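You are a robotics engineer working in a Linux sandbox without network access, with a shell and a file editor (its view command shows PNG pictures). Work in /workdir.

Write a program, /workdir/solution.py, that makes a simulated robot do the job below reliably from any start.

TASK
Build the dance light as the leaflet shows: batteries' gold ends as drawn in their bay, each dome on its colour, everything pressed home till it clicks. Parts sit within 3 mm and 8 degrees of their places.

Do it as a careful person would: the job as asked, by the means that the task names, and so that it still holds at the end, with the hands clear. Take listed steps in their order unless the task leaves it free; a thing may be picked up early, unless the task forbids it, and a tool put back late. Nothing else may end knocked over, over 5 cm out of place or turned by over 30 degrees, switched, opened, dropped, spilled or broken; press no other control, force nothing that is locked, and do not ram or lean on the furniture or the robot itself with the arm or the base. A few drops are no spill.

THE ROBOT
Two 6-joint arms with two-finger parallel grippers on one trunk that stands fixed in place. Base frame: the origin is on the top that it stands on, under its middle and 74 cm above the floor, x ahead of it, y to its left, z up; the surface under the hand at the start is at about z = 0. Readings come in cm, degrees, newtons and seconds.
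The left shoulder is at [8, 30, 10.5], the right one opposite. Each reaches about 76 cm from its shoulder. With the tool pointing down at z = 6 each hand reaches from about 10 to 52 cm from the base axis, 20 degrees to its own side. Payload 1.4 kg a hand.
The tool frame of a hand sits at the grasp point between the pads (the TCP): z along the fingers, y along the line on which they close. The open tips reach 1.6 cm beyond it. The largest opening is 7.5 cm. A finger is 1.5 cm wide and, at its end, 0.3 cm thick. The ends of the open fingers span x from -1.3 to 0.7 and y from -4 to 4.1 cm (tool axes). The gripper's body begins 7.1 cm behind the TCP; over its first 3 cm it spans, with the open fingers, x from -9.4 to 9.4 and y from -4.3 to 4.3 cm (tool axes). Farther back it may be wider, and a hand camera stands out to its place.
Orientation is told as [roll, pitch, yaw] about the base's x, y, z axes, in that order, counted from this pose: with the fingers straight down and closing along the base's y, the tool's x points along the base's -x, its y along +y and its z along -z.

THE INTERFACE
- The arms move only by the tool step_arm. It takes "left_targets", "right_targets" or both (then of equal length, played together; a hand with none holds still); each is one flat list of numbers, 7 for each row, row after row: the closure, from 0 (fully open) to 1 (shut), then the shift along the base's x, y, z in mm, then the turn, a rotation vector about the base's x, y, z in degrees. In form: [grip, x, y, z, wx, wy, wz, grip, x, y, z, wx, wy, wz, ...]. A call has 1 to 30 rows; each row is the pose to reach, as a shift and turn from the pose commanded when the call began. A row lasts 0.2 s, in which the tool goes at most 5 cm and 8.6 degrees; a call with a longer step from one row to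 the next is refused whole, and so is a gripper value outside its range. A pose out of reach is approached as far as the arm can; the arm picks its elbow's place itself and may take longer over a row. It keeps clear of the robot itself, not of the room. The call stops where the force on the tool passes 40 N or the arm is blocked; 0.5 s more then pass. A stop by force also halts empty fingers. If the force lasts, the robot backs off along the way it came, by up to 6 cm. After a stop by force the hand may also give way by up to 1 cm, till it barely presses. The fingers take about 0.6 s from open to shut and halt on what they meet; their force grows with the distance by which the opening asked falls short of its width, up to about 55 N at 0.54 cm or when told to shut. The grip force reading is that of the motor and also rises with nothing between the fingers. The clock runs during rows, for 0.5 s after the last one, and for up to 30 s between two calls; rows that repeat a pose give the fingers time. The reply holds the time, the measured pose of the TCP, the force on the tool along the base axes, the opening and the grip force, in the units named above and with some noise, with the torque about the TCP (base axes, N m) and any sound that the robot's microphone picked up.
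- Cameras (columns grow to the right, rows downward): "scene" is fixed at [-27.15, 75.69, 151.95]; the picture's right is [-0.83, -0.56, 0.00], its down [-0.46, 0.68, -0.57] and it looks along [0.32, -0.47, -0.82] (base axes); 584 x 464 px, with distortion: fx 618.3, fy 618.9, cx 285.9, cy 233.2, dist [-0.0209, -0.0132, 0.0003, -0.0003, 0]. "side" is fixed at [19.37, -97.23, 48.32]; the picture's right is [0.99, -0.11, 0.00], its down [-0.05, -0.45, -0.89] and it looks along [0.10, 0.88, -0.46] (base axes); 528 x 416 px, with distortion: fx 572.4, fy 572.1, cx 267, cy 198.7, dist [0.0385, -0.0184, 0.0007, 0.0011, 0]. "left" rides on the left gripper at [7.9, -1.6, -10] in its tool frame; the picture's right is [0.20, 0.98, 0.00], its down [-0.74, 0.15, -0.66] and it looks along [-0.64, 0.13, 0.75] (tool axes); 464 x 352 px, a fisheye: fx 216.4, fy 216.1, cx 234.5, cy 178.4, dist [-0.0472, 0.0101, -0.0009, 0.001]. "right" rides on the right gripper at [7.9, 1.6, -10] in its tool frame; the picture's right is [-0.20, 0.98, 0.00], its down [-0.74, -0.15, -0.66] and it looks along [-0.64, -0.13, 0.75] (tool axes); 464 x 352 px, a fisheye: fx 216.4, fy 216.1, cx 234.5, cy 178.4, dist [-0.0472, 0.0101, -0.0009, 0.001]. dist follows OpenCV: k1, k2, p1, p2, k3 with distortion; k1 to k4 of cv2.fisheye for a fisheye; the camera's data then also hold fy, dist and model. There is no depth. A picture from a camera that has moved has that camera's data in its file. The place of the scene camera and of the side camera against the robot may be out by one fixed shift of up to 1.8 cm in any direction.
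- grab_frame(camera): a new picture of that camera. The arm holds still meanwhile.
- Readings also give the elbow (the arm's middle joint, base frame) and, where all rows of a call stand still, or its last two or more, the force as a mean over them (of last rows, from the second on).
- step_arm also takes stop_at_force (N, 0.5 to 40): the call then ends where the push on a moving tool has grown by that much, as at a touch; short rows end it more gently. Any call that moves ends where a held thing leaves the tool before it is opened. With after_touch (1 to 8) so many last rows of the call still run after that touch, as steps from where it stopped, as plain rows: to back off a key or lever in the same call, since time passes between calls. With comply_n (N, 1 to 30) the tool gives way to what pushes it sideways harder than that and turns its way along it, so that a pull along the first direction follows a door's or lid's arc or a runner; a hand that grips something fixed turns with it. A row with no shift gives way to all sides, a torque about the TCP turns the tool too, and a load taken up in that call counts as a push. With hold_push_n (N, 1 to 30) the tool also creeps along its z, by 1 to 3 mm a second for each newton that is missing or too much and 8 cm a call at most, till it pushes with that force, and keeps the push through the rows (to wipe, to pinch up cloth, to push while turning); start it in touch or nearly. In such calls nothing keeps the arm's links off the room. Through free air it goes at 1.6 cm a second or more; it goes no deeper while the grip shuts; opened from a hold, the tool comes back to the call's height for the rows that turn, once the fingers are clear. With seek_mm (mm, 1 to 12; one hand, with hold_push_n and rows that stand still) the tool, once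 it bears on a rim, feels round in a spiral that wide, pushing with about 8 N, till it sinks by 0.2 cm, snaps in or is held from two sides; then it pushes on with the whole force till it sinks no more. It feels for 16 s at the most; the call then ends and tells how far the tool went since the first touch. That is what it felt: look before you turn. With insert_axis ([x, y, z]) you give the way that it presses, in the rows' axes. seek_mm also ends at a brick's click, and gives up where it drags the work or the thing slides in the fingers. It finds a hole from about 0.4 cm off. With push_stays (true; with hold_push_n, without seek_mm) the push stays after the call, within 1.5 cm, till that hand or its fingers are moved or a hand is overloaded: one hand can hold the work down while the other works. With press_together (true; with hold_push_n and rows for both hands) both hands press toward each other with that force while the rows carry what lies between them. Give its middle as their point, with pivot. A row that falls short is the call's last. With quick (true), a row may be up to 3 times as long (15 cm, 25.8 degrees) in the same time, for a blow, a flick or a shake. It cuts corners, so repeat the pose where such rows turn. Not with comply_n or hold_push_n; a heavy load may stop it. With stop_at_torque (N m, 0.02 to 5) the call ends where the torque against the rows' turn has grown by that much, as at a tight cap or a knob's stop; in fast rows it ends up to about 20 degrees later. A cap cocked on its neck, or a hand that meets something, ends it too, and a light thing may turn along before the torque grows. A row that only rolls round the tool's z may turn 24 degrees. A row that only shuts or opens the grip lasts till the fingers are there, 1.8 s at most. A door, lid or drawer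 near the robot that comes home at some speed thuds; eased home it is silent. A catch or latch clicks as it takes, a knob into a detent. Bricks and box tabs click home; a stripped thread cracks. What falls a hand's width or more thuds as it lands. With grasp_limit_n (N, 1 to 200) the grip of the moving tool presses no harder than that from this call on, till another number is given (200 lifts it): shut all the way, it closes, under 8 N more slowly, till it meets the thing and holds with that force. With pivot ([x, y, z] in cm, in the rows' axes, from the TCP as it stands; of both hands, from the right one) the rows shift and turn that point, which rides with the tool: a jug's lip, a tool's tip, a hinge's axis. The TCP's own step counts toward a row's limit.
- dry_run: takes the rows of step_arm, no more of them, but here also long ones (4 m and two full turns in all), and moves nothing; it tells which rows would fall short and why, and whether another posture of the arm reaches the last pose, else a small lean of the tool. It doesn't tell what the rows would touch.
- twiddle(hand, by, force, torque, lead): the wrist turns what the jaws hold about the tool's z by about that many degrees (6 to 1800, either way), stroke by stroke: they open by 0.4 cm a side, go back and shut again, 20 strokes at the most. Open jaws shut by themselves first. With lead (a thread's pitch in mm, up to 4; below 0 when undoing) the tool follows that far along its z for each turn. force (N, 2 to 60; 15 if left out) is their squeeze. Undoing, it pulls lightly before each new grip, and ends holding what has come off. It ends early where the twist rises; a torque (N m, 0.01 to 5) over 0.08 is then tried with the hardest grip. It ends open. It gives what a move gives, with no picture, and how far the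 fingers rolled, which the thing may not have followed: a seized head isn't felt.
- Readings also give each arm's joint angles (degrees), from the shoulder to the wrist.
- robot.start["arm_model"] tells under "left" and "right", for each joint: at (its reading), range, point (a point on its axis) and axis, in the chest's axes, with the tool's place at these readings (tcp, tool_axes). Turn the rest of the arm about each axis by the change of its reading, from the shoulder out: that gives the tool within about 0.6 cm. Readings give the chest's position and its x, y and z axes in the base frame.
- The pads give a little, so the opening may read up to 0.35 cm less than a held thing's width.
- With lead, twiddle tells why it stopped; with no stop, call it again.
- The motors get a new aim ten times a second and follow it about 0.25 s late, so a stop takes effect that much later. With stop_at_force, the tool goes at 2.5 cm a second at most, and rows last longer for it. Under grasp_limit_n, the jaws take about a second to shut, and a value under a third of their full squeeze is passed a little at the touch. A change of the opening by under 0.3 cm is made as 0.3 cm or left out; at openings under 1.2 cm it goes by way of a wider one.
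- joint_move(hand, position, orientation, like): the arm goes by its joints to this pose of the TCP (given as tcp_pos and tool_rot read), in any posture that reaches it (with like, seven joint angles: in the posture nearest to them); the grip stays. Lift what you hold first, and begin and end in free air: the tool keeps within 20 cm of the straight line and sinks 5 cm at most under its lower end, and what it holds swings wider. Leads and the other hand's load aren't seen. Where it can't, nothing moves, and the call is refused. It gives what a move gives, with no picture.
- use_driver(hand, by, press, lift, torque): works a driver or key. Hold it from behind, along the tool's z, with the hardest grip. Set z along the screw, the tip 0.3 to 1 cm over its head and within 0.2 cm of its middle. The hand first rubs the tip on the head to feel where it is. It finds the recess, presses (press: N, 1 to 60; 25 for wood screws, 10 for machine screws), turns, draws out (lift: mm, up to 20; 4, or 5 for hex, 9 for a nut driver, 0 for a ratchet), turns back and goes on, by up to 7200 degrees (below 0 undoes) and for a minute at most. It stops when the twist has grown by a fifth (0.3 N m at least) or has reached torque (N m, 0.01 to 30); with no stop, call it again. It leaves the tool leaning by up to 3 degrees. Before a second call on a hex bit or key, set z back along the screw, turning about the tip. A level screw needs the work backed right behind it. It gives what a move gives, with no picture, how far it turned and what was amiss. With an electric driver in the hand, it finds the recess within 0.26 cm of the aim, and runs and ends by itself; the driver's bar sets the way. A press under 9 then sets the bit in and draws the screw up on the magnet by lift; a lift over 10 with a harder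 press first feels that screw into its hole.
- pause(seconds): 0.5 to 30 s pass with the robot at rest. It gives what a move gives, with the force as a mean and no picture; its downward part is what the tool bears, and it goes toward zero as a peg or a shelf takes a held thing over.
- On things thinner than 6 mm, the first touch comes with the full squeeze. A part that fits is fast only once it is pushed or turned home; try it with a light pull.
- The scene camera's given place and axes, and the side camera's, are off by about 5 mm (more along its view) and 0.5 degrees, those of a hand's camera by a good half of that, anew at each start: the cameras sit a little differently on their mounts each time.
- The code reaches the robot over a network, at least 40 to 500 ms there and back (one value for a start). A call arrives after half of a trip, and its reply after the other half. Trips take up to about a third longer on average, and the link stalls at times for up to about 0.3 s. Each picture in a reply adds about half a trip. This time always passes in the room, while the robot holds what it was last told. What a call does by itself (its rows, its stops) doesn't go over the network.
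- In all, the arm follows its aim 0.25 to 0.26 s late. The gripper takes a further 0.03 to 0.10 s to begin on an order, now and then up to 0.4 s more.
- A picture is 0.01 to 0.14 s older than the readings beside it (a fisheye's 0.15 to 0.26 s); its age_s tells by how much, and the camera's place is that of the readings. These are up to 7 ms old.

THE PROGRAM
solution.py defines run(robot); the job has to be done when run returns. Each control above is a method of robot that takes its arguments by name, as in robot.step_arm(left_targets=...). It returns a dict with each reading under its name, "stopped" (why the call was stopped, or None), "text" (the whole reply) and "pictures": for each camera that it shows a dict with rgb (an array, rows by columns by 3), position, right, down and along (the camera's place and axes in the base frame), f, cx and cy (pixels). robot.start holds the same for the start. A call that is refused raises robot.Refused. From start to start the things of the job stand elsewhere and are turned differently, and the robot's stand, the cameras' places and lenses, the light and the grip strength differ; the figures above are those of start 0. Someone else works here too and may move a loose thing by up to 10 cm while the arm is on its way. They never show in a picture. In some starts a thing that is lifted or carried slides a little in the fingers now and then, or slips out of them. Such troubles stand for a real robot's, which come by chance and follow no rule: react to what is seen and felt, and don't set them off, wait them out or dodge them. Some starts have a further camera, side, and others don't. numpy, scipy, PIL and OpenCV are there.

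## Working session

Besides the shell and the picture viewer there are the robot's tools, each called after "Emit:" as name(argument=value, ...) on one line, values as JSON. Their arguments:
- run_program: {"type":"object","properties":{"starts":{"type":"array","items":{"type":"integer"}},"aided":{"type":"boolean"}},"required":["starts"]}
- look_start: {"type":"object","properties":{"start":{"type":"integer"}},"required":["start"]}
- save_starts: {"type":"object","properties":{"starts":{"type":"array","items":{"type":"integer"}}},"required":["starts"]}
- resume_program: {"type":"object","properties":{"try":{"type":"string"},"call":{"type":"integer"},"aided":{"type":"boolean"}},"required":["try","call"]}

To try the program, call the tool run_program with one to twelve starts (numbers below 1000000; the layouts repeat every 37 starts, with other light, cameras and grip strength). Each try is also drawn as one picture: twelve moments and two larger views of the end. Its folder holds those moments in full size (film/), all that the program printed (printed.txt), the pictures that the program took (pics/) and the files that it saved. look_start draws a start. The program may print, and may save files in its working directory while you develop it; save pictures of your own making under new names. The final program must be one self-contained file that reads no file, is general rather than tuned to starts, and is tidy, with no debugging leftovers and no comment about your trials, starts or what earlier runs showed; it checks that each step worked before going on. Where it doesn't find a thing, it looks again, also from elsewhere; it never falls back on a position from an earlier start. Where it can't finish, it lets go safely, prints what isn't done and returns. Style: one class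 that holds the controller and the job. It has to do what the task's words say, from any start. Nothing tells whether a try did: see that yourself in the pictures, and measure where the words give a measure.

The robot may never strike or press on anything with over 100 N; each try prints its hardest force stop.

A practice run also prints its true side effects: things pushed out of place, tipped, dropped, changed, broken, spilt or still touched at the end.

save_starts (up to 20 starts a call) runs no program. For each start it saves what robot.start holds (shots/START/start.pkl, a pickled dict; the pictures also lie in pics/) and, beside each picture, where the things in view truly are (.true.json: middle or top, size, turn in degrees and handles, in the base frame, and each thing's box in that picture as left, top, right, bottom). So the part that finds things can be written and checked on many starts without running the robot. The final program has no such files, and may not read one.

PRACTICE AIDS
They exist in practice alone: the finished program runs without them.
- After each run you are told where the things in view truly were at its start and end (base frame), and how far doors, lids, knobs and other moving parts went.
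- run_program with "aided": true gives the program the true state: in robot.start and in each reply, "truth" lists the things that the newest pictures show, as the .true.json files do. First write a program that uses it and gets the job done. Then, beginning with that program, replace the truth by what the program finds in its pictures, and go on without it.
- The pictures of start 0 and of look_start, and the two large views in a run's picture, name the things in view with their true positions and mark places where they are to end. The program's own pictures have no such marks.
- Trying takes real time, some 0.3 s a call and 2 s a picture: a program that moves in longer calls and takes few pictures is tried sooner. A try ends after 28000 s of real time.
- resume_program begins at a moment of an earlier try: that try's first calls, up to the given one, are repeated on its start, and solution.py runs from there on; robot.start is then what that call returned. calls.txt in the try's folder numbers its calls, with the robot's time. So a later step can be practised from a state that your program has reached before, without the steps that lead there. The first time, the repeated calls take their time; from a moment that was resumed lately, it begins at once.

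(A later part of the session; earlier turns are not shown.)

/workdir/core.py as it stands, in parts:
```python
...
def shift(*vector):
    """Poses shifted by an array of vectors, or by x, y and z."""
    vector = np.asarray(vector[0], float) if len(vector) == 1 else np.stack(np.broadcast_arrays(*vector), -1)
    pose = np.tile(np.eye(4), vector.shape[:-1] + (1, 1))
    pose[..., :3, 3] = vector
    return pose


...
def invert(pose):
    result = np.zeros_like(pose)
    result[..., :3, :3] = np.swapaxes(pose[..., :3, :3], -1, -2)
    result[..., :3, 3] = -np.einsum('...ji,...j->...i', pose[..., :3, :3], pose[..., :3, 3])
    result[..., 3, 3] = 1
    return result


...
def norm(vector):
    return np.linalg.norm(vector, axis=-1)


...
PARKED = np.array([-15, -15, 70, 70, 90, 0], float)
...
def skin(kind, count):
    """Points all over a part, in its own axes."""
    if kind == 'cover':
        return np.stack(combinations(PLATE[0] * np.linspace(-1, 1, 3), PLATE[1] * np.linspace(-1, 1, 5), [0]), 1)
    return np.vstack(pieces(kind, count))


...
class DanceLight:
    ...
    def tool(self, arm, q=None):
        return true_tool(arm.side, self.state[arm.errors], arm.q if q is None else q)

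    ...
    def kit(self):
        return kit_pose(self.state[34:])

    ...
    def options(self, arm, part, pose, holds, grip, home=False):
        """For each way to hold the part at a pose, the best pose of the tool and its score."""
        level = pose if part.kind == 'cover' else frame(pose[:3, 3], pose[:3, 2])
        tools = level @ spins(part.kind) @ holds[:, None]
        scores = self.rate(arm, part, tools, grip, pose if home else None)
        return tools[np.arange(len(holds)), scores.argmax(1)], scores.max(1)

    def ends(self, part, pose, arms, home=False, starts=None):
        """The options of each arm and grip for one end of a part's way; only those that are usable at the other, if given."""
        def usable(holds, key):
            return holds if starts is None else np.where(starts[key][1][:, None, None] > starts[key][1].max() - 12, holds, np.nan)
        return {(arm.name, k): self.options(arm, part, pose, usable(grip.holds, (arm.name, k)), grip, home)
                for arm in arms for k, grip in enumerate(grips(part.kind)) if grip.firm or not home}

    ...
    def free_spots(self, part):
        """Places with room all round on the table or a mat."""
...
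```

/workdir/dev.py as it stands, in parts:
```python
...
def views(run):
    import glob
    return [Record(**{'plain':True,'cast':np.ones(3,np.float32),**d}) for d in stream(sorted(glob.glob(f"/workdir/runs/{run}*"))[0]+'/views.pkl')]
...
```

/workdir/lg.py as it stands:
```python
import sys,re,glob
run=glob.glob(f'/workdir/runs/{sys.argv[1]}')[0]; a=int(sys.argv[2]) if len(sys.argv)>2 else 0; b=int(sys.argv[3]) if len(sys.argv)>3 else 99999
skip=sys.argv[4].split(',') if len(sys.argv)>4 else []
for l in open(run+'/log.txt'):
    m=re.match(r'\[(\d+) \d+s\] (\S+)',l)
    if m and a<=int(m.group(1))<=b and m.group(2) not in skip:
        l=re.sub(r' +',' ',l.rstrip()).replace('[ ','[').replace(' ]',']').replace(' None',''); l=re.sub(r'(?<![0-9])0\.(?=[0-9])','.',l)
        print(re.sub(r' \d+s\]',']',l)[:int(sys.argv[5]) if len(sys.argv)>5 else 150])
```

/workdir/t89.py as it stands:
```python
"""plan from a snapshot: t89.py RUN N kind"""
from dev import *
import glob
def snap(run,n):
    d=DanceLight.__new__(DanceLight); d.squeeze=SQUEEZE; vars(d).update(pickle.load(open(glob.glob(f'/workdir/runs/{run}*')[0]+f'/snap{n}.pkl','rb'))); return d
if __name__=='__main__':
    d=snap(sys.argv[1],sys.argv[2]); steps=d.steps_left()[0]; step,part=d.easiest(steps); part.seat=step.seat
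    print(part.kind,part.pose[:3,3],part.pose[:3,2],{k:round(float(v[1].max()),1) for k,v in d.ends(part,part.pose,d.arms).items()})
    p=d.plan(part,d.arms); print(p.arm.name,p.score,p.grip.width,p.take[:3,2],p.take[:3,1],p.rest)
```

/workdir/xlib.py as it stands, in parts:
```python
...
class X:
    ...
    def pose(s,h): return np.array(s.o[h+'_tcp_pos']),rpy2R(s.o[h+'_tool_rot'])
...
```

Emit:
run_program(starts=[39,42,44,45,53,54,55,56,57,58,59,60])

```text
start 39: the program ran to its end; ended at 2147 s after 1064 calls; force stops 0; side effects: none; picture: runs/036_start39/film.png
truly, at the start (base frame, cm): dance light base middle [33.5, 3.7, 2.6], turned 11.0 degrees; battery middle [25.5, 28.2, 2.1], turned -90.0 degrees; battery middle [22.8, 23.0, 2.1], turned -177.0 degrees; battery cover middle [28.0, 36.0, 1.7], turned -90.0 degrees; led bulb middle [36.1, 41.9, 0.7], turned 74.0 degrees; led bulb middle [30.2, 27.4, 1.5], turned -141.0 degrees; led bulb middle [35.8, 19.6, 1.5], turned -134.0 degrees; led bulb middle [34.5, 28.9, 1.5], turned -144.0 degrees; led bulb middle [32.8, 21.1, 1.5], turned -81.0 degrees; led bulb middle [49.1, 26.0, 1.5], turned -95.0 degrees; red dome middle [30.5, -24.0, 2.5], turned -90.0 degrees; orange dome middle [17.5, -26.5, 1.4], turned -27.0 degrees; yellow dome middle [34.2, -28.5, 2.2], turned 38.0 degrees; blue dome middle [34.0, -14.3, 2.2], turned 26.0 degrees; purple dome middle [16.8, -31.9, 1.4], turned -18.0 degrees; speed wheel middle [41.8, -31.3, 1.7], turned -57.0 degrees
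truly, at the end (base frame, cm): dance light base middle [33.5, 3.7, 2.6], turned 11.0 degrees; battery middle [26.0, -0.3, 2.1], turned 11.0 degrees; battery middle [25.1, 4.7, 2.1], turned 11.0 degrees; battery cover middle [25.6, 2.2, 4.5], turned -169.0 degrees; led bulb middle [39.7, 0.4, 5.3], turned -129.0 degrees; led bulb middle [31.1, 3.3, 5.3], turned -134.0 degrees; led bulb middle [32.8, 8.2, 5.3], turned 48.0 degrees; led bulb middle [41.4, 5.3, 5.3], turned 83.0 degrees; led bulb middle [34.6, -0.6, 5.3], turned 175.0 degrees; led bulb middle [37.9, 9.2, 5.3], turned 60.0 degrees; red dome middle [41.4, 5.3, 5.8], turned 19.0 degrees; orange dome middle [37.9, 9.2, 5.8], turned 58.0 degrees; yellow dome middle [32.8, 8.2, 5.8], turned 71.0 degrees; blue dome middle [34.6, -0.6, 5.8], turned -76.0 degrees; purple dome middle [39.7, 0.4, 5.8], turned -78.0 degrees; speed wheel middle [44.7, 0.2, 4.9], turned -57.0 degrees
[269] Setback: the bulb is not where it was seen
[512] Setback: the fingers missed the bulb
[533] Setback: the fingers missed the bulb
[555] Setback: the fingers missed the bulb
[1064] The dance light is built.

start 42: the program ran to its end; ended at 2364 s after 1306 calls; force stops 0; side effects: none; picture: runs/036_start42/film.png
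truly, at the start (base frame, cm): dance light base middle [24.3, -5.2, 2.6], turned 149.0 degrees; battery middle [26.2, 33.6, 1.3], turned 105.0 degrees; battery middle [25.5, 12.6, 2.1], turned -90.0 degrees; battery cover middle [28.0, 26.0, 1.7], turned -90.0 degrees; led bulb middle [30.9, 16.5, 1.5], turned -106.0 degrees; led bulb middle [36.5, 14.4, 1.5], turned -156.0 degrees; led bulb middle [43.5, 9.7, 1.5], turned 136.0 degrees; led bulb middle [39.5, 13.8, 2.2], turned 163.0 degrees; led bulb middle [47.1, 31.6, 0.7], turned 91.0 degrees; led bulb middle [40.9, 18.2, 1.5], turned -124.0 degrees; red dome middle [53.3, -40.3, 1.4], turned 56.0 degrees; orange dome middle [15.0, -38.5, 1.4], turned -145.0 degrees; yellow dome middle [31.0, -42.7, 2.2], turned 101.0 degrees; green dome middle [23.6, -35.7, 2.2], turned -29.0 degrees; blue dome middle [37.3, -46.1, 1.6], turned -74.0 degrees; purple dome middle [17.9, -28.6, 1.4], turned 97.0 degrees
truly, at the end (base frame, cm): dance light base middle [24.3, -5.3, 2.6], turned 149.0 degrees; battery middle [32.5, -7.3, 2.2], turned 150.0 degrees; battery cover middle [31.2, -9.4, 4.5], turned -31.0 degrees; red dome middle [17.4, -1.2, 5.8], turned -122.0 degrees; yellow dome middle [21.8, -9.1, 5.8], turned -61.0 degrees; green dome middle [26.3, -6.5, 5.8], turned 26.0 degrees; blue dome middle [26.4, -1.3, 5.8], turned 38.0 degrees; purple dome middle [21.9, 1.3, 5.8], turned 20.0 degrees; speed wheel middle [18.3, 4.8, 4.9], turned 10.0 degrees; ball spindle middle [21.9, -3.9, 7.9], turned 173.0 degrees; mirror ball middle [21.9, -3.9, 15.4], turned 32.0 degrees; light dome board middle [35.5, -34.0, 1.1], turned -90.0 degrees; white t-shirt middle [47.2, 47.0, 4.1], its own corners (two of the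 hem, then the upper outer ends) [[47.6, 55.0, 0.5], [49.5, 47.0, 0.5], [37.1, 45.3, 0.5], [54.3, 52.8, 0.7]], the middle of its top edge [41.2, 38.5, 0.6], 16% lying open; washing basket middle [46.0, 47.7, 4.5], turned 180.0 degrees; light parts board middle [35.5, 20.0, 0.8], turned -90.0 degrees
[389] Setback: the bulb is not where it was seen
[770] Setback: there is no way to take the dome
[890] Setback: there is no way to take the dome
[899] Setback: there is no way to take the dome
[1306] The dance light is built.

start 44: the program ran to its end; ended at 2105 s after 1034 calls; force stops 0; side effects: none; picture: runs/036_start44/film.png
truly, at the start (base frame, cm): dance light base middle [34.0, 7.4, 2.6], turned -11.0 degrees; battery middle [25.5, 28.2, 2.1], turned -90.0 degrees; battery middle [25.5, 22.6, 2.1], turned -90.0 degrees; battery cover middle [28.0, 36.0, 1.7], turned -90.0 degrees; led bulb middle [40.2, 26.2, 1.5], turned -74.0 degrees; led bulb middle [50.8, 41.3, 0.7], turned -68.0 degrees; led bulb middle [31.0, 21.7, 1.5], turned 125.0 degrees; led bulb middle [29.4, 43.4, 0.7], turned -29.0 degrees; led bulb middle [34.0, 23.3, 1.5], turned 35.0 degrees; led bulb middle [36.9, 28.5, 1.5], turned 88.0 degrees; red dome middle [37.6, -41.0, 1.4], turned 76.0 degrees; orange dome middle [16.4, -22.7, 1.4], turned -171.0 degrees; yellow dome middle [48.1, -31.3, 2.2], turned -68.0 degrees; green dome middle [24.5, -25.0, 2.2], turned -119.0 degrees; blue dome middle [32.4, -14.0, 2.2], turned -172.0 degrees; purple dome middle [18.6, -17.1, 1.4], turned -4.0 degrees
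truly, at the end (base frame, cm): dance light base middle [33.9, 7.4, 2.6], turned -11.0 degrees; battery middle [26.5, 11.4, 2.1], turned -11.0 degrees; battery middle [25.5, 6.5, 2.1], turned -11.0 degrees; battery cover middle [26.0, 9.0, 4.5], turned 169.0 degrees; led bulb middle [41.8, 5.9, 5.3], turned 139.0 degrees; led bulb middle [33.3, 2.9, 5.3], turned -133.0 degrees; led bulb middle [35.0, 11.8, 5.3], turned 60.0 degrees; led bulb middle [38.4, 2.0, 5.3], turned -110.0 degrees; led bulb middle [40.1, 10.8, 5.3], turned 102.0 degrees; led bulb middle [31.6, 7.9, 5.3], turned -143.0 degrees; red dome middle [41.8, 5.9, 5.8], turned 68.0 degrees; orange dome middle [40.1, 10.8, 5.8], turned 56.0 degrees; yellow dome middle [35.0, 11.8, 5.8], turned 74.0 degrees; green dome middle [31.6, 7.9, 5.8], turned -167.0 degrees; blue dome middle [33.3, 2.9, 5.8], turned -58.0 degrees; purple dome middle [38.4, 2.0, 5.8], turned -85.0 degrees
[1034] The dance light is built.

start 45: the program ran to its end; ended at 872 s after 406 calls; force stops 0; side effects: none; picture: runs/036_start45/film.png
truly, at the start (base frame, cm): dance light base middle [24.7, 3.7, 2.6], turned -73.0 degrees; battery middle [25.5, 28.2, 2.1], turned -90.0 degrees; battery middle [25.5, 22.6, 2.1], turned -90.0 degrees; battery cover middle [26.5, 39.1, 1.7], turned -156.0 degrees; led bulb middle [31.5, 24.5, 1.5], turned 128.0 degrees; led bulb middle [45.5, 42.0, 0.7], turned 146.0 degrees; led bulb middle [40.1, 44.3, 0.7], turned 54.0 degrees; led bulb middle [34.5, 27.8, 1.5], turned -162.0 degrees; led bulb middle [42.3, 31.0, 1.5], turned 114.0 degrees; led bulb middle [30.7, 29.1, 1.5], turned 82.0 degrees; red dome middle [44.9, -43.2, 1.4], turned -56.0 degrees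; orange dome middle [18.7, -15.8, 1.4], turned 80.0 degrees; yellow dome middle [49.4, -31.0, 2.2], turned -95.0 degrees; green dome middle [16.4, -29.3, 1.4], turned 143.0 degrees; blue dome middle [35.3, -17.0, 2.2], turned -134.0 degrees; purple dome middle [24.4, -17.7, 2.2], turned -58.0 degrees
truly, at the end (base frame, cm): dance light base middle [24.7, 3.7, 2.6], turned -73.0 degrees; battery middle [19.9, 10.8, 2.1], turned -73.0 degrees; battery middle [24.8, 12.2, 2.1], turned -73.0 degrees; battery cover middle [22.4, 11.5, 4.5], turned 107.0 degrees; led bulb middle [31.5, 24.5, 1.5], turned 128.0 degrees; led bulb middle [24.5, -5.9, 4.7], turned -5.0 degrees; led bulb middle [40.1, 44.3, 0.7], turned 54.0 degrees; led bulb middle [34.5, 27.8, 1.5], turned -162.0 degrees; led bulb middle [29.1, 4.8, 5.3], turned 54.0 degrees; led bulb middle [30.7, 29.1, 1.5], turned 82.0 degrees; red dome middle [44.9, -43.2, 1.4], turned -56.0 degrees; orange dome middle [18.7, -15.8, 1.4], turned 80.0 degrees; yellow dome middle [49.4, -31.0, 2.2], turned -95.0 degrees; green dome middle [16.4, -29.3, 1.4], turned 143.0 degrees; blue dome middle [35.3, -17.0, 2.2], turned -134.0 degrees; purple dome middle [24.4, -17.7, 2.2], turned -58.0 degrees
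[385] Setback: the bulb did not click home
[386] Setback: there is no place for the bulb
[387] Setback: there is no place for the bulb
[388] Setback: there is no place for the bulb
[406] Not done: bulb, bulb, bulb, bulb, bulb, red dome, orange dome, yellow dome, green dome, blue dome, purple dome

start 53: the program ran to its end; ended at 1812 s after 1011 calls; force stops 0; side effects: none; picture: runs/036_start53/film.png
truly, at the start (base frame, cm): dance light base middle [29.8, 1.9, 2.6], turned -13.0 degrees; battery middle [25.5, 28.2, 2.1], turned -90.0 degrees; battery middle [25.5, 22.6, 2.1], turned -90.0 degrees; battery cover middle [28.0, 36.0, 1.7], turned -90.0 degrees; led bulb middle [50.9, 35.3, 0.9], turned 24.0 degrees; led bulb middle [43.0, 39.5, 1.5], turned 124.0 degrees; led bulb middle [30.4, 26.6, 1.5], turned -123.0 degrees; led bulb middle [38.7, 28.1, 1.5], turned 111.0 degrees; led bulb middle [40.1, 17.8, 0.7], turned -101.0 degrees; led bulb middle [49.0, 26.4, 1.5], turned -123.0 degrees; red dome middle [30.8, -40.3, 1.4], turned -93.0 degrees; orange dome middle [19.0, -25.6, 1.4], turned 95.0 degrees; yellow dome middle [44.8, -41.6, 1.4], turned 118.0 degrees; green dome middle [23.9, -19.6, 2.2], turned -54.0 degrees; blue dome middle [43.6, -29.0, 2.2], turned -59.0 degrees; purple dome middle [12.3, -14.5, 1.4], turned -180.0 degrees
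truly, at the end (base frame, cm): dance light base middle [29.8, 1.9, 2.6], turned -13.0 degrees; battery middle [22.4, 6.2, 2.1], turned -13.0 degrees; battery middle [21.3, 1.3, 2.2], turned -12.0 degrees; battery cover middle [21.9, 3.7, 4.5], turned 168.0 degrees; led bulb middle [36.0, 5.1, 5.3], turned 72.0 degrees; led bulb middle [27.4, 2.4, 5.3], turned -158.0 degrees; led bulb middle [37.6, 0.2, 5.3], turned 13.0 degrees; led bulb middle [29.0, -2.5, 5.3], turned -145.0 degrees; led bulb middle [34.1, -3.7, 5.3], turned -98.0 degrees; led bulb middle [31.0, 6.3, 5.3], turned 50.0 degrees; red dome middle [37.6, 0.2, 5.8], turned -104.0 degrees; orange dome middle [36.0, 5.1, 5.8], turned 136.0 degrees; yellow dome middle [31.0, 6.3, 5.8], turned 17.0 degrees; green dome middle [27.4, 2.4, 5.8], turned 172.0 degrees; blue dome middle [29.0, -2.5, 5.8], turned -59.0 degrees; purple dome middle [34.1, -3.7, 5.8], turned -174.0 degrees
[1011] The dance light is built.

start 54: the program crashed; ended at 2708 s after 1323 calls; force stops 0; side effects: lamp ball is still touched; picture: runs/036_start54/film.png
truly, at the start (base frame, cm): dance light base middle [33.0, 2.0, 2.6], turned 141.0 degrees; battery middle [20.5, 28.2, 2.1], turned -90.0 degrees; battery middle [20.5, 22.6, 2.1], turned -90.0 degrees; battery cover middle [23.0, 36.0, 1.7], turned -90.0 degrees; led bulb middle [33.3, 32.7, 1.5], turned 165.0 degrees; led bulb middle [46.3, 22.7, 0.7], turned -36.0 degrees; led bulb middle [27.7, 23.8, 1.5], turned -151.0 degrees; led bulb middle [27.8, 41.7, 0.7], turned -169.0 degrees; led bulb middle [26.6, 28.8, 1.5], turned 124.0 degrees; led bulb middle [34.9, 26.7, 1.5], turned 156.0 degrees; red dome middle [30.2, -33.4, 2.2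], turned 162.0 degrees; orange dome middle [14.5, -26.0, 1.4], turned 31.0 degrees; yellow dome middle [40.7, -37.7, 1.4], turned -65.0 degrees; green dome middle [19.9, -22.9, 2.2], turned -5.0 degrees; blue dome middle [33.5, -28.3, 2.2], turned -24.0 degrees; purple dome middle [13.3, -16.9, 1.4], turned 60.0 degrees
truly, at the end (base frame, cm): dance light base middle [28.4, 4.5, 2.6], turned 140.0 degrees; battery middle [33.0, -2.6, 2.1], turned 140.0 degrees; battery middle [36.3, 1.3, 2.1], turned 141.0 degrees; battery cover middle [34.7, -0.7, 4.5], turned -39.0 degrees; led bulb middle [27.1, 11.4, 5.3], turned 70.0 degrees; led bulb middle [25.4, 1.1, 5.3], turned 121.0 degrees; led bulb middle [31.1, 8.1, 5.3], turned 49.0 degrees; led bulb middle [22.3, 9.6, 5.3], turned -50.0 degrees; led bulb middle [30.3, 2.9, 5.3], turned -136.0 degrees; led bulb middle [21.4, 4.5, 5.3], turned 144.0 degrees; red dome middle [22.3, 9.6, 5.8], turned -167.0 degrees; orange dome middle [21.4, 4.5, 5.8], turned -175.0 degrees; yellow dome middle [25.4, 1.1, 5.8], turned -41.0 degrees; green dome middle [30.3, 2.9, 5.8], turned -137.0 degrees; blue dome middle [31.1, 8.1, 5.8], turned 74.0 degrees; purple dome middle [27.1, 11.4, 5.8], turned 44.0 degrees
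as seen
[725] Setback: the right arm fell short
[913] Setback: the right arm fell short
Traceback (most recent call last):
  File "solution.py", line 2286, in run
    d.build()
    ~~~~~~~^^
  File "solution.py", line 2207, in build
    self.persist(self.do_one)
    ~~~~~~~~~~~~^^^^^^^^^^^^^
  File "solution.py", line 2272, in persist
    return super().persist(guarded)
           ~~~~~~~~~~~~~~~^^^^^^^^^
  File "solution.py", line 2173, in persist
    return action()
  File "solution.py", line 2269, in guarded
    try: return action()
                ~~~~~~^^
  File "solution.py", line 2275, in do_one
    super().do_one()
    ~~~~~~~~~~~~~~^^
  File "solution.py", line 2194, in do_one
    self.build_in(part)
    ~~~~~~~~~~~~~^^^^^^
  File "solution.py", line 2125, in build_in
    return self.insert(part, plan)
           ~~~~~~~~~~~^^^^^^^^^^^^
  File "solution.py", line 2049, in insert
    if feel(plan.arm, *self.bring_over(plan.arm, plan.leave)):
                       ~~~~~~~~~~~~~~~^^^^^^^^^^^^^^^^^^^^^^
  File "solution.py", line 1939, in bring_over
    self.see_ball(arm, goal)
    ~~~~~~~~~~~~~^^^^^^^^^^^
  File "solution.py", line 1907, in see_ball
    self.see_held(arm, [self.look(arm), view], np.arange(-26, 27, 2))
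    ~~~~~~~~~~~~~^^^^^^^^^^^^^^^^^^^^^^^^^^^^^^^^^^^^^^^^^^^^^^^^^^^^
  File "solution.py", line 1883, in see_held
    pose, fit = self.resight(views, part, before, tool @ shift(part.pinch), [0.1, 0.1, 0.1, 0.7, 1.5, 0.7], sways)
                ~~~~~~~~~~~~^^^^^^^^^^^^^^^^^^^^^^^^^^^^^^^^^^^^^^^^^^^^^^^^^^^^^^^^^^^^^^^^^^^^^^^^^^^^^^^^^^^^^^
  File "solution.py", line 1825, in resight
    pose = refine(views, part.kind, rough, rough @ invert(pose) @ axes, spread, (0.15, 0.1, 0.1))
  File "solution.py", line 843, in refine
    rim = outline(view, kind, pose)
  File "solution.py", line 778, in outline
    seen = is_free(view, pixels)
  File "solution.py", line 535, in is_free
    return sample(view.free, pixels) > 0
           ~~~~~~^^^^^^^^^^^^^^^^^^^
  File "solution.py", line 227, in sample
    values = cv2.remap(image, grid, None, cv2.INTER_LINEAR, borderMode=cv2.BORDER_CONSTANT)
cv2.error: OpenCV(4.12.0) /io/opencv/modules/imgproc/src/imgwarp.cpp:1703: error: (-215:Assertion failed) !_map1.empty() in function 'remap'

start 55: the program ran to its end; ended at 2156 s after 1091 calls; force stops 0; side effects: none; picture: runs/036_start55/film.png
truly, at the start (base frame, cm): dance light base middle [35.3, 12.1, 2.6], turned 16.0 degrees; battery middle [25.5, 33.2, 2.1], turned -90.0 degrees; battery middle [25.5, 27.6, 2.1], turned -90.0 degrees; battery cover middle [28.0, 41.0, 1.7], turned -90.0 degrees; led bulb middle [40.0, 32.7, 1.5], turned -151.0 degrees; led bulb middle [40.3, 46.6, 0.7], turned 78.0 degrees; led bulb middle [46.8, 30.3, 1.5], turned -175.0 degrees; led bulb middle [30.4, 29.0, 1.5], turned 126.0 degrees; led bulb middle [30.8, 34.4, 1.5], turned 100.0 degrees; led bulb middle [37.3, 42.3, 1.5], turned 115.0 degrees; red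 dome middle [38.8, -9.7, 2.2], turned 146.0 degrees; orange dome middle [17.6, -25.2, 1.4], turned -174.0 degrees; yellow dome middle [49.3, -21.9, 2.2], turned 125.0 degrees; green dome middle [29.3, -17.7, 2.2], turned 167.0 degrees; blue dome middle [49.7, -17.3, 2.2], turned -117.0 degrees; purple dome middle [19.1, -15.9, 1.4], turned -95.0 degrees
truly, at the end (base frame, cm): dance light base middle [35.3, 12.0, 2.6], turned 16.0 degrees; battery middle [26.8, 12.3, 2.1], turned 15.0 degrees; battery middle [28.2, 7.4, 2.1], turned 15.0 degrees; battery cover middle [27.5, 9.8, 4.5], turned -164.0 degrees; led bulb middle [36.8, 7.8, 5.3], turned -48.0 degrees; led bulb middle [41.8, 9.2, 5.3], turned -142.0 degrees; led bulb middle [39.3, 17.9, 5.3], turned 98.0 degrees; led bulb middle [34.3, 16.4, 5.3], turned 82.0 degrees; led bulb middle [43.0, 14.2, 5.3], turned 148.0 degrees; red dome middle [43.0, 14.2, 5.8], turned 100.0 degrees; orange dome middle [39.3, 17.9, 5.8], turned -111.0 degrees; yellow dome middle [34.3, 16.4, 5.8], turned -166.0 degrees; green dome middle [33.0, 11.4, 5.8], turned 94.0 degrees; blue dome middle [36.8, 7.8, 5.8], turned -47.0 degrees; purple dome middle [41.8, 9.2, 5.8], turned -138.0 degrees; speed wheel middle [46.8, 9.5, 4.9], turned -113.0 degrees
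[392] Setback: the fingers missed the bulb
[414] Setback: the fingers missed the bulb
[504] Setback: the bulb is not where it was seen
[1091] The dance light is built.

start 56: the program ran to its end; ended at 2118 s after 1096 calls; force stops 0; side effects: none; picture: runs/036_start56/film.png
truly, at the start (base frame, cm): dance light base middle [28.8, 2.5, 2.6], turned -49.0 degrees; battery middle [20.5, 28.2, 2.1], turned -90.0 degrees; battery middle [16.8, 23.0, 2.1], turned 67.0 degrees; battery cover middle [23.0, 36.0, 1.7], turned -90.0 degrees; led bulb middle [26.0, 27.7, 1.5], turned -131.0 degrees; led bulb middle [25.8, 21.1, 1.5], turned -130.0 degrees; led bulb middle [47.7, 25.2, 0.7], turned -22.0 degrees; led bulb middle [45.8, 32.0, 1.0], turned 30.0 degrees; led bulb middle [36.4, 14.7, 0.7], turned -107.0 degrees; led bulb middle [36.5, 33.3, 1.5], turned -35.0 degrees; red dome middle [27.6, -20.0, 2.2], turned 23.0 degrees; orange dome middle [17.7, -14.5, 2.2], turned 13.0 degrees; yellow dome middle [31.4, -40.5, 1.4], turned -178.0 degrees; green dome middle [14.0, -22.1, 1.4], turned 79.0 degrees; blue dome middle [29.4, -28.6, 2.2], turned 142.0 degrees; purple dome middle [21.6, -28.0, 2.2], turned -37.0 degrees
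truly, at the end (base frame, cm): dance light base middle [28.8, 2.5, 2.6], turned -49.0 degrees; battery middle [21.6, 7.0, 2.1], turned -50.0 degrees; battery cover middle [23.5, 8.6, 4.5], turned -49.0 degrees; led bulb middle [32.3, 5.3, 5.3], turned 46.0 degrees; led bulb middle [29.0, -4.5, 5.3], turned 135.0 degrees; led bulb middle [34.1, -3.5, 5.3], turned 107.0 degrees; led bulb middle [25.6, -0.6, 5.3], turned 122.0 degrees; led bulb middle [35.8, 1.4, 5.3], turned 70.0 degrees; led bulb middle [27.2, 4.3, 5.3], turned -155.0 degrees; red dome middle [34.1, -3.5, 5.8], turned -47.0 degrees; orange dome middle [35.8, 1.4, 5.8], turned 86.0 degrees; yellow dome middle [32.3, 5.3, 5.8], turned -119.0 degrees; green dome middle [27.2, 4.3, 5.8], turned 86.0 degrees; blue dome middle [25.6, -0.6, 5.8], turned -159.0 degrees; purple dome middle [29.0, -4.5, 5.8], turned -111.0 degrees; speed wheel middle [31.4, -8.9, 4.9], turned 127.0 degrees
[515] Setback: the bulb did not click home
[905] Setback: the knob is no longer under the hand
[955] Setback: the spindle is not where it was seen
[1096] The dance light is built.

start 57: the program ran to its end; ended at 2367 s after 1143 calls; force stops 0; side effects: none; picture: runs/036_start57/film.png
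truly, at the start (base frame, cm): dance light base middle [31.4, 6.7, 2.6], turned 163.0 degrees; battery middle [25.5, 28.2, 2.1], turned -90.0 degrees; battery middle [23.3, 22.4, 2.1], turned 89.0 degrees; battery cover middle [28.0, 36.0, 1.7], turned -90.0 degrees; led bulb middle [48.6, 22.0, 1.5], turned -158.0 degrees; led bulb middle [32.2, 29.1, 1.5], turned -165.0 degrees; led bulb middle [43.7, 20.0, 1.5], turned 80.0 degrees; led bulb middle [37.2, 32.9, 1.5], turned 66.0 degrees; led bulb middle [39.7, 38.6, 1.5], turned 132.0 degrees; led bulb middle [34.7, 41.7, 0.7], turned 31.0 degrees; red dome middle [50.9, -30.3, 1.9], turned 29.0 degrees; orange dome middle [27.7, -30.1, 2.2], turned -84.0 degrees; yellow dome middle [35.8, -29.3, 2.2], turned 55.0 degrees; green dome middle [17.3, -19.6, 1.4], turned 14.0 degrees; blue dome middle [34.2, -18.3, 2.2], turned 8.0 degrees; purple dome middle [19.5, -26.9, 1.4], turned -31.0 degrees
truly, at the end (base frame, cm): dance light base middle [31.3, 6.7, 2.6], turned 163.0 degrees; battery middle [39.8, 6.8, 2.1], turned 163.0 degrees; battery middle [38.4, 2.0, 2.1], turned 163.0 degrees; battery cover middle [39.1, 4.4, 4.5], turned -16.0 degrees; led bulb middle [23.7, 9.0, 5.3], turned 96.0 degrees; led bulb middle [27.4, 12.6, 5.3], turned 47.0 degrees; led bulb middle [33.6, 6.0, 5.3], turned 28.0 degrees; led bulb middle [29.9, 2.4, 5.3], turned -178.0 degrees; led bulb middle [32.4, 11.1, 5.3], turned 84.0 degrees; led bulb middle [24.9, 3.9, 5.3], turned 113.0 degrees; red dome middle [23.7, 9.0, 5.8], turned -165.0 degrees; orange dome middle [24.9, 3.9, 5.8], turned -177.0 degrees; yellow dome middle [29.9, 2.4, 5.8], turned -46.0 degrees; green dome middle [33.6, 6.0, 5.8], turned -158.0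 degrees; blue dome middle [32.4, 11.1, 5.8], turned 75.0 degrees; purple dome middle [27.4, 12.6, 5.8], turned 101.0 degrees
[290] Setback: the fingers missed the bulb
[936] Setback: the left arm was stopped: stopped in row 6 (left hand): the held thing left the tool; the commanded p
[1030] Setback: the right arm was stopped: stopped in row 4 (right hand): the held thing left the tool; the commanded
[1087] Setback: the fingers missed the ball
[1143] The dance light is built.

start 58: the program ran to its end; ended at 2051 s after 1148 calls; force stops 0; side effects: none; picture: runs/036_start58/film.png
truly, at the start (base frame, cm): dance light base middle [20.2, -1.2, 2.6], turned -175.0 degrees; battery middle [20.5, 23.2, 2.1], turned -90.0 degrees; battery middle [20.5, 17.6, 2.1], turned -90.0 degrees; battery cover middle [23.1, 35.3, 1.7], turned -76.0 degrees; led bulb middle [43.8, 36.6, 0.7], turned -7.0 degrees; led bulb middle [28.5, 17.0, 1.5], turned 112.0 degrees; led bulb middle [32.9, 11.5, 0.7], turned 63.0 degrees; led bulb middle [46.7, 11.0, 0.7], turned -54.0 degrees; led bulb middle [30.3, 26.5, 1.5], turned 154.0 degrees; led bulb middle [41.6, 33.6, 1.5], turned -175.0 degrees; red dome middle [37.9, -29.4, 2.2], turned 78.0 degrees; yellow dome middle [31.5, -34.7, 2.2], turned -32.0 degrees; green dome middle [22.7, -33.9, 2.2], turned -18.0 degrees; blue dome middle [36.2, -21.9, 2.2], turned 59.0 degrees; speed wheel middle [37.9, -35.7, 1.7], turned 79.0 degrees; ball spindle middle [33.3, -29.4, 4.7], turned -93.0 degrees
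truly, at the end (base frame, cm): dance light base middle [20.2, -1.2, 2.6], turned -175.0 degrees; battery middle [28.1, 2.0, 2.1], turned -175.0 degrees; battery middle [28.5, -3.0, 2.1], turned -175.0 degrees; battery cover middle [28.3, -0.5, 4.5], turned -175.0 degrees; led bulb middle [12.3, -1.9, 5.3], turned -105.0 degrees; led bulb middle [22.6, -1.0, 5.3], turned -41.0 degrees; led bulb middle [19.6, 3.3, 5.3], turned 59.0 degrees; red dome middle [12.3, -1.9, 5.8], turned -131.0 degrees; orange dome middle [15.2, -6.1, 5.8], turned -27.0 degrees; yellow dome middle [20.4, -5.7, 5.8], turned -39.0 degrees; green dome middle [22.6, -1.0, 5.8], turned 60.0 degrees; blue dome middle [19.6, 3.3, 5.8], turned 60.0 degrees; purple dome middle [14.5, 2.9, 5.8], turned -95.0 degrees; speed wheel middle [9.5, 3.5, 4.9], turned 117.0 degrees; ball spindle middle [17.4, -1.4, 7.9], turned 158.0 degrees; mirror ball middle [17.4, -1.4, 15.4], turned -104.0 degrees
[599] Setback: the dome is no longer under the hand
[628] Setback: the fingers missed the dome
[638] Setback: the dome is not where it was seen
[687] Setback: the dome is no longer under the hand
[1148] The dance light is built.

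start 59: the program ran to its end; ended at 2794 s after 1476 calls; force stops 0; side effects: none; picture: runs/036_start59/film.png
truly, at the start (base frame, cm): dance light base middle [25.5, 1.9, 2.6], turned 161.0 degrees; battery middle [25.5, 28.2, 2.1], turned -90.0 degrees; battery middle [25.5, 22.6, 2.1], turned -90.0 degrees; battery cover middle [28.0, 36.0, 1.7], turned -90.0 degrees; led bulb middle [33.5, 26.7, 1.5], turned -99.0 degrees; led bulb middle [41.8, 36.9, 1.5], turned -177.0 degrees; led bulb middle [36.5, 39.0, 1.5], turned 133.0 degrees; led bulb middle [46.0, 20.8, 1.5], turned 94.0 degrees; led bulb middle [33.5, 21.3, 1.5], turned -132.0 degrees; led bulb middle [42.4, 22.0, 1.5], turned -134.0 degrees; red dome middle [37.5, -16.5, 2.2], turned -32.0 degrees; orange dome middle [18.9, -27.6, 1.4], turned -12.0 degrees; yellow dome middle [38.7, -34.3, 2.2], turned 17.0 degrees; green dome middle [26.2, -25.7, 2.2], turned -121.0 degrees; blue dome middle [42.5, -28.8, 2.2], turned -7.0 degrees; purple dome middle [20.1, -18.5, 1.4], turned 39.0 degrees
truly, at the end (base frame, cm): dance light base middle [25.4, 1.9, 2.6], turned 161.0 degrees; battery middle [33.9, 1.7, 2.1], turned 161.0 degrees; battery middle [32.2, -3.1, 2.1], turned 161.0 degrees; battery cover middle [33.0, -0.7, 4.5], turned 161.0 degrees; led bulb middle [26.6, 6.2, 5.3], turned 49.0 degrees; led bulb middle [21.7, 7.9, 5.3], turned -105.0 degrees; led bulb middle [27.6, 1.1, 5.3], turned 57.0 degrees; led bulb middle [17.8, 4.5, 5.3], turned 102.0 degrees; led bulb middle [23.7, -2.3, 5.3], turned -61.0 degrees; led bulb middle [18.8, -0.6, 5.3], turned -94.0 degrees; red dome middle [17.8, 4.5, 5.8], turned 99.0 degrees; orange dome middle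 [18.8, -0.6, 5.8], turned 10.0 degrees; yellow dome middle [23.7, -2.3, 5.8], turned -51.0 degrees; green dome middle [27.6, 1.1, 5.8], turned -21.0 degrees; blue dome middle [26.6, 6.2, 5.8], turned 64.0 degrees; purple dome middle [21.7, 7.9, 5.8], turned -109.0 degrees
[512] Setback: the bulb did not click home
[728] Setback: the bulb did not click home
[914] Setback: the bulb did not click home
[1037] Setback: the dome is not where it was seen
[1476] The dance light is built.

start 60: the program ran to its end; ended at 2650 s after 1279 calls; force stops 0; side effects: none; picture: runs/036_start60/film.png
truly, at the start (base frame, cm): dance light base middle [24.0, -9.7, 2.6], turned 171.0 degrees; battery middle [26.0, 16.0, 2.1], turned -89.0 degrees; battery middle [26.7, 34.1, 1.3], turned -140.0 degrees; battery cover middle [28.3, 23.9, 1.7], turned -89.0 degrees; led bulb middle [32.9, 13.2, 1.5], turned 112.0 degrees; led bulb middle [37.4, 21.5, 1.5], turned -12.0 degrees; led bulb middle [49.6, 12.3, 1.5], turned 137.0 degrees; led bulb middle [48.9, 21.3, 1.5], turned -53.0 degrees; led bulb middle [43.2, 17.1, 1.5], turned -159.0 degrees; led bulb middle [31.3, 17.7, 1.5], turned -87.0 degrees; red dome middle [38.3, -38.9, 2.2], turned -159.0 degrees; orange dome middle [29.0, -26.2, 2.2], turned -93.0 degrees; yellow dome middle [47.9, -43.8, 2.2], turned 124.0 degrees; green dome middle [17.2, -41.2, 1.4], turned 135.0 degrees; blue dome middle [32.0, -31.7, 2.2], turned -143.0 degrees; purple dome middle [18.2, -33.5, 1.4], turned 34.0 degrees
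truly, at the end (base frame, cm): dance light base middle [24.0, -9.7, 2.6], turned 171.0 degrees; battery middle [32.4, -8.5, 2.1], turned 171.0 degrees; battery middle [31.6, -13.5, 2.1], turned 173.0 degrees; battery cover middle [32.0, -11.0, 4.5], turned 171.0 degrees; led bulb middle [19.3, -4.4, 5.3], turned 34.0 degrees; led bulb middle [16.1, -8.5, 5.3], turned 160.0 degrees; led bulb middle [24.5, -5.3, 5.3], turned 48.0 degrees; led bulb middle [26.3, -10.1, 5.3], turned -65.0 degrees; led bulb middle [23.1, -14.1, 5.3], turned -57.0 degrees; led bulb middle [17.9, -13.3, 5.3], turned -53.0 degrees; red dome middle [16.1, -8.5, 5.8], turned 53.0 degrees; orange dome middle [17.9, -13.3, 5.8], turned -68.0 degrees; yellow dome middle [23.1, -14.1, 5.8], turned -29.0 degrees; green dome middle [26.3, -10.1, 5.8], turned -76.0 degrees; blue dome middle [24.5, -5.3, 5.8], turned 45.0 degrees; purple dome middle [19.3, -4.4, 5.8], turned 42.0 degrees
[507] Setback: the bulb did not click home
[721] Setback: the bulb did not click home
[840] Setback: no clear way for the left arm
[1140] Setback: the right arm was stopped: stopped in row 1 (right hand): the held thing left the tool; the commanded
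[1279] The dance light is built.
```

```bash
cd /workdir; for r in runs/036_*; do echo $r $(grep -c '] snap' $r/log.txt) $(grep -c '] pop' $r/log.txt) $(grep -c TRACE $r/log.txt) $(grep -c 'stock' $r/log.txt) $(grep -c fasten $r/log.txt); done; python3 lg.py 036_start45 235 410 kit 140
```

```text
runs/036_start39 18 0 0 2 0
runs/036_start42 18 0 0 4 2
runs/036_start44 19 1 0 1 1
runs/036_start45 4 0 0 1 0
runs/036_start53 18 0 0 1 0
runs/036_start54 19 2 1 3 2
runs/036_start55 18 0 0 2 0
runs/036_start56 18 0 0 2 0
runs/036_start57 19 1 0 3 1
runs/036_start58 18 0 0 2 0
runs/036_start59 18 0 0 2 0
runs/036_start60 18 0 0 2 0
[242] inspect 2 [-.3 .11 -.04] [.45 .89 0.] .91 .58
[242] plan left True .98 1.4 [-.29 -.57 -.77] [.7 .31 -.64] [82.31 40.98 83.05 72.79 137.61 -62.32]
[246] hover [0. -.02 .01] .61 -.04
[249] shut 1.26 [-.03 .02 1.13]
[256] held [0. .03 -.02] .65 .64 1.26
[261] peck [0. 0. 0.] [.02 .04 .13] 5.2 .52 .06
[262] press 18 [-.14 -.01 -.43] [.2 2.2 20.] False
[263] press 25 [-.19 -.01 -.57] [.3 1.2 23.7] False
[267] peck [.04 -.04 -.21] [.06 .04 .18] 4.4 .06 .09
[270] peck [.04 -.08 -.22] [-0. -.05 .14] 5.4 .06 .08
[274] peck [.12 -.08 -.24] [.07 -.04 .14] 6.7 .04 .07
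[278] peck [.16 -.04 -.25] [.12 -.02 .18] 6.4 .02 .04
[283] peck [-.12 0. -.25] [-.05 -.05 .16] 5.3 .02 .03
[287] peck [.08 .16 -.25] [.05 -.04 .12] 7.8 .01 .03
[292] peck [.04 .2 -.26] [.07 .06 .12] 5.8 .01 .02
[297] peck [-.08 .16 -.26] [.16 .35 .47] 5.5 .0 .0
[301] peck [0. 0. -.21] [.06 .01 .21] 5.6 .07 .19
[306] peck [-.08 .08 -.22] [-.09 .2 .5] 5.4 .0 .0
[309] peck [.04 0. -.02] [-.12 .01 .18] 5.1 .16 .45
[310] press 18 [-.11 -.04 -.43] [1. 1.2 20.1] False
[314] peck [.04 -.04 -.18] [-0. .01 .18] 4.8 .06 .57
[319] peck [.08 -.04 -.19] [.32 -.11 .49] 5.4 .0 .0
[324] held [-.03 -0. -.02] .9 .71 1.26
[328] peck [0. 0. -0.] [-.01 .05 .23] 5.7 .39 .04
[329] press 18 [-.17 -.04 -.46] [.4 .7 20.6] False
[333] peck [.04 -.04 -.12] [.01 .02 .22] 4.8 .16 .06
[334] press 18 [-.16 .03 -.51] [.7 .6 20.7] False
[338] peck [.08 -.04 -.17] [.22 -.07 .46] 4.5 .01 .0
[342] peck [0. -.04 -.09] [-.01 .04 .2] 5.0 .14 .23
[343] press 18 [-.14 .02 -.41] [-.5 1.4 21.7] False
[348] peck [0. -.12 -.14] [-.06 -.07 .23] 7.2 .03 .18
[352] peck [.12 .04 -.16] [.01 -.01 .22] 6.5 .02 .17
[357] peck [.16 .12 -.17] [.12 .1 .2] 6.0 .02 .05
[360] peck [.04 -.16 -.18] [.26 -.24 .49] 5.2 .0 .0
[365] peck [0. -.16 -.15] [.15 -.22 .47] 4.7 .0 .0
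[370] peck [0. 0. -.1] [-.07 .04 .22] 4.8 .06 .58
[373] peck [0. 0. -.11] [-.1 .01 .2] 5.3 .05 .53
[376] peck [0. 0. -.13] [-.05 .05 .21] 4.2 .05 .52
[379] peck [0. 0. -.14] [-.05 -.01 .24] 6.1 .04 .44
[384] peck [.12 .16 -.14] [.07 .05 .23] 6.1 .03 .33
[385] Setback: the bulb did not click home
[386] Setback: there is no place for the bulb
[387] Setback: there is no place for the bulb
[388] Setback: there is no place for the bulb
[389] Setback: there is no place for the bulb
[390] Setback: there is no place for the bulb
[391] Setback: there is no place for the bulb
[392] Setback: there is no place for the bulb
[393] Setback: there is no place for the bulb
[394] Setback: there is no place for the bulb
[395] Setback: there is no place for the bulb
[396] Setback: there is no place for the bulb
[397] Setback: there is no place for the bulb
[398] Setback: there is no place for the bulb
[399] Setback: there is no place for the bulb
[400] Setback: there is no place for the bulb
[401] Setback: there is no place for the bulb
[402] Setback: there is no place for the bulb
[403] Setback: there is no place for the bulb
[404] Setback: there is no place for the bulb
[406] Not done: bulb, bulb, bulb, bulb, bulb, red dome, orange dome, yellow dome, green dome, blue dome, purple dome, knob, spindle, ball
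```

```bash
cd /workdir; export OMP_NUM_THREADS=1 OPENBLAS_NUM_THREADS=1; ls runs/036_start45/snap* | tr '\n' ' '; cat > t84.py <<'E'
from t89 import *
d=snap('036_start45',237); V=views('036_start45'); v=[v for v in V if v.held][-1]
arm=d.arms[0]; part=min((p for p in d.parts if p.kind=='bulb' and not p.built),key=lambda p:norm(p.pose[:3,3]-v.held['pose'][:3,3]))
vars(part).update(v.held); arm.held=part; arm.q=v.q; arm.width=v.width; d.arms[1].q=PARKED
sp=d.free_spots(part); print(len(sp))
rests=[r for _,r in d.rests(part,d.ends(part,d.kit@part.seat,d.arms,True),3)]; print(len(rests))
print([round(float(d.options(arm,part,r,invert(part.grasp)[None],part.grip)[1][0]),1) for r in rests[:40]])
as_held = shift(0, 0, -(skin(part.kind, 8) @ (d.tool(arm) @ part.grasp)[2, :3]).min()); as_held[:3, :3] = (d.tool(arm) @ part.grasp)[:3, :3]
print([round(float(d.options(arm,part,r,invert(part.grasp)[None],part.grip)[1][0]),1) for r in shift(sp)@as_held])
print(part.grasp)
E
python3 t84.py
```

```text
runs/036_start45/snap115.pkl runs/036_start45/snap142.pkl runs/036_start45/snap180.pkl runs/036_start45/snap210.pkl runs/036_start45/snap84.pkl Traceback (most recent call last):
  File "/workdir/t84.py", line 2, in <module>
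    d=snap('036_start45',237); V=views('036_start45'); v=[v for v in V if v.held][-1]
  File "/workdir/t89.py", line 5, in snap
    d=DanceLight.__new__(DanceLight); d.squeeze=SQUEEZE; vars(d).update(pickle.load(open(glob.glob(f'/workdir/runs/{run}*')[0]+f'/snap{n}.pkl','rb'))); return d
                                                                                    ~~~~^^^^^^^^^^^^^^^^^^^^^^^^^^^^^^^^^^^^^^^^^^^^^^^^^^^^^^^^^^^^
FileNotFoundError: [Errno 2] No such file or directory: '/workdir/runs/036_start45/snap237.pkl'
```

```bash
cd /workdir; export OMP_NUM_THREADS=1 OPENBLAS_NUM_THREADS=1; sed -i 's/,237)/,210)/' t84.py; python3 t84.py; python3 lg.py 036_start45 205 242 kit 140
```

```text
139
31
[-2.6, -2.6, -2.5, -2.6, -2.6, -2.6, -2.6, -2.6, -2.6, -2.6, -2.6, -2.6, -2.6, -2.6, -2.6, -2.6, -2.6, -2.6, -2.6, -2.6, -2.6, -2.6, -2.7, -2.7, -2.7, -2.8, -3.0, -3.6, -3.4, -3.7, -5.8]
[-inf, -inf, -inf, -inf, -inf, -inf, -inf, -inf, -inf, -inf, -inf, -inf, -inf, -inf, -inf, -inf, -inf, -inf, -inf, -inf, -inf, -inf, -inf, -inf, -inf, -inf, -inf, -inf, -inf, -inf, -inf, -inf, -inf, -inf, -inf, -inf, -inf, -inf, -inf, -inf, -inf, -inf, -inf, -inf, -inf, -inf, -inf, -inf, -inf, -inf, -inf, -inf, -inf, -inf, -inf, -inf, -inf, -inf, -inf, -inf, -inf, -inf, -inf, -inf, -inf, -inf, -inf, -inf, -inf, -inf, -inf, -inf, -inf, -inf, -inf, -inf, -inf, -inf, -inf, -inf, -inf, -inf, -inf, -inf, -inf, -inf, -inf, -inf, -inf, -inf, -inf, -inf, -inf, -inf, -inf, -inf, -inf, -inf, -inf, -inf, -inf, -inf, -inf, -inf, -inf, -inf, -inf, -inf, -inf, -inf, -inf, -inf, -inf, -inf, -inf, -inf, -inf, -inf, -inf, -inf, -inf, -inf, -inf, -inf, -inf, -inf, -inf, -inf, -inf, -inf, -inf, -inf, -inf, -inf, -inf, -inf, -inf, -inf, -inf]
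[[ 0.63  0.    0.77 -0.88]
 [ 0.   -1.    0.   -0.01]
 [ 0.77  0.   -0.63  1.86]
 [ 0.    0.    0.    1.  ]]
[205] peck [0. 0. 0.] [.01 .06 -.05] 3.7 .61 .07
[206] snap bulb
[206] press 18 [.12 .07 -.54] [1. -2.2 18.6] True
[210] ===== bulb [8. 0. 4.65] [45.24 42.48 1.4]
[216] inspect 2 [.21 .03 -.57] [-.59 -.79 .17] 1.01 .94
[216] plan left [37.55 9.22 .7] -3.47 1.4 [.18 .5 -.85] [-.32 -.56 -.77] [19.2 31.67 91.55 65.38 50.76 -100.61]
[220] hover [.03 .05 .14] .71 .12
[226] shut 1.24 [.38 .05 1.33]
[242] inspect 2 [-.3 .11 -.04] [.45 .89 0.] .91 .58
[242] plan left True .98 1.4 [-.29 -.57 -.77] [.7 .31 -.64] [82.31 40.98 83.05 72.79 137.61 -62.32]
```

```bash
cd /workdir; export OMP_NUM_THREADS=1 OPENBLAS_NUM_THREADS=1; cat t50.py
```

```text
"""per insertion summary: t50.py GLOB kinds"""
from dev import *
import glob,re,sys
def lines(run): return [(int(m.group(1)),m.group(2),l) for l in open(run+'/log.txt') for m in [re.match(r'\[(\d+) \d+s\] (\S+)',l)] if m]
def nums(l): return [float(x) for x in re.findall(r'-?\d+\.?\d*(?:e-?\d+)?',l[l.index(']')+1:])]
def episodes(run):
    L=lines(run); V=[v for v in stream(run+'/views.pkl') if v['held']]; V=[{k:x for k,x in v.items() if k in('call','held','tool','arm','q','state')} for v in V]
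    E=[]; cur=None
    for n,w,l in L:
        if w=='held':
            if cur is None or cur.pecks and cur.kind!='ball':
                v=[v for v in V if v['call']<=n][-1]
                cur=Record(run=run,n=n,kind=v['held']['kind'],v=v,held=nums(l),pecks=[],presses=[],end='',clicked=False); E.append(cur)
        elif cur and w=='peck': cur.pecks.append(nums(l))
        elif cur and w=='press': cur.presses.append(nums(l)); cur.clicked|='True' in l
        elif cur and w=='regrasp': cur.end+='R'
        elif w in('=====','Setback:'): cur=None
    return E
if __name__=='__main__':
  for run in sorted(glob.glob('/workdir/runs/'+sys.argv[1])):
    for e in episodes(run):
        if e.kind not in sys.argv[2].split(','): continue
        g=invert(e.v['held']['grasp']); lean=angle_between(g[:3,2],-Z)
        low=apply(g,[[x,0,1.6] for x in(-.75,.75)])[:,2].min()
        z=[p[5] for p in e.pecks]
        if len(sys.argv)>3 and e.clicked and len(z)<=int(sys.argv[3]): continue
        print(run.split('start')[1],e.n,e.v['arm'][0],'lean%.0f low%.2f'%(lean,low),'fit%.2f'%e.held[4],'d%.2f a%.0f'%(norm(np.array(e.held[:3])),e.held[3]),'OK' if e.clicked else '--',e.end,len(e.presses),' '.join('%d'%round(100*x) for x in z))
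```

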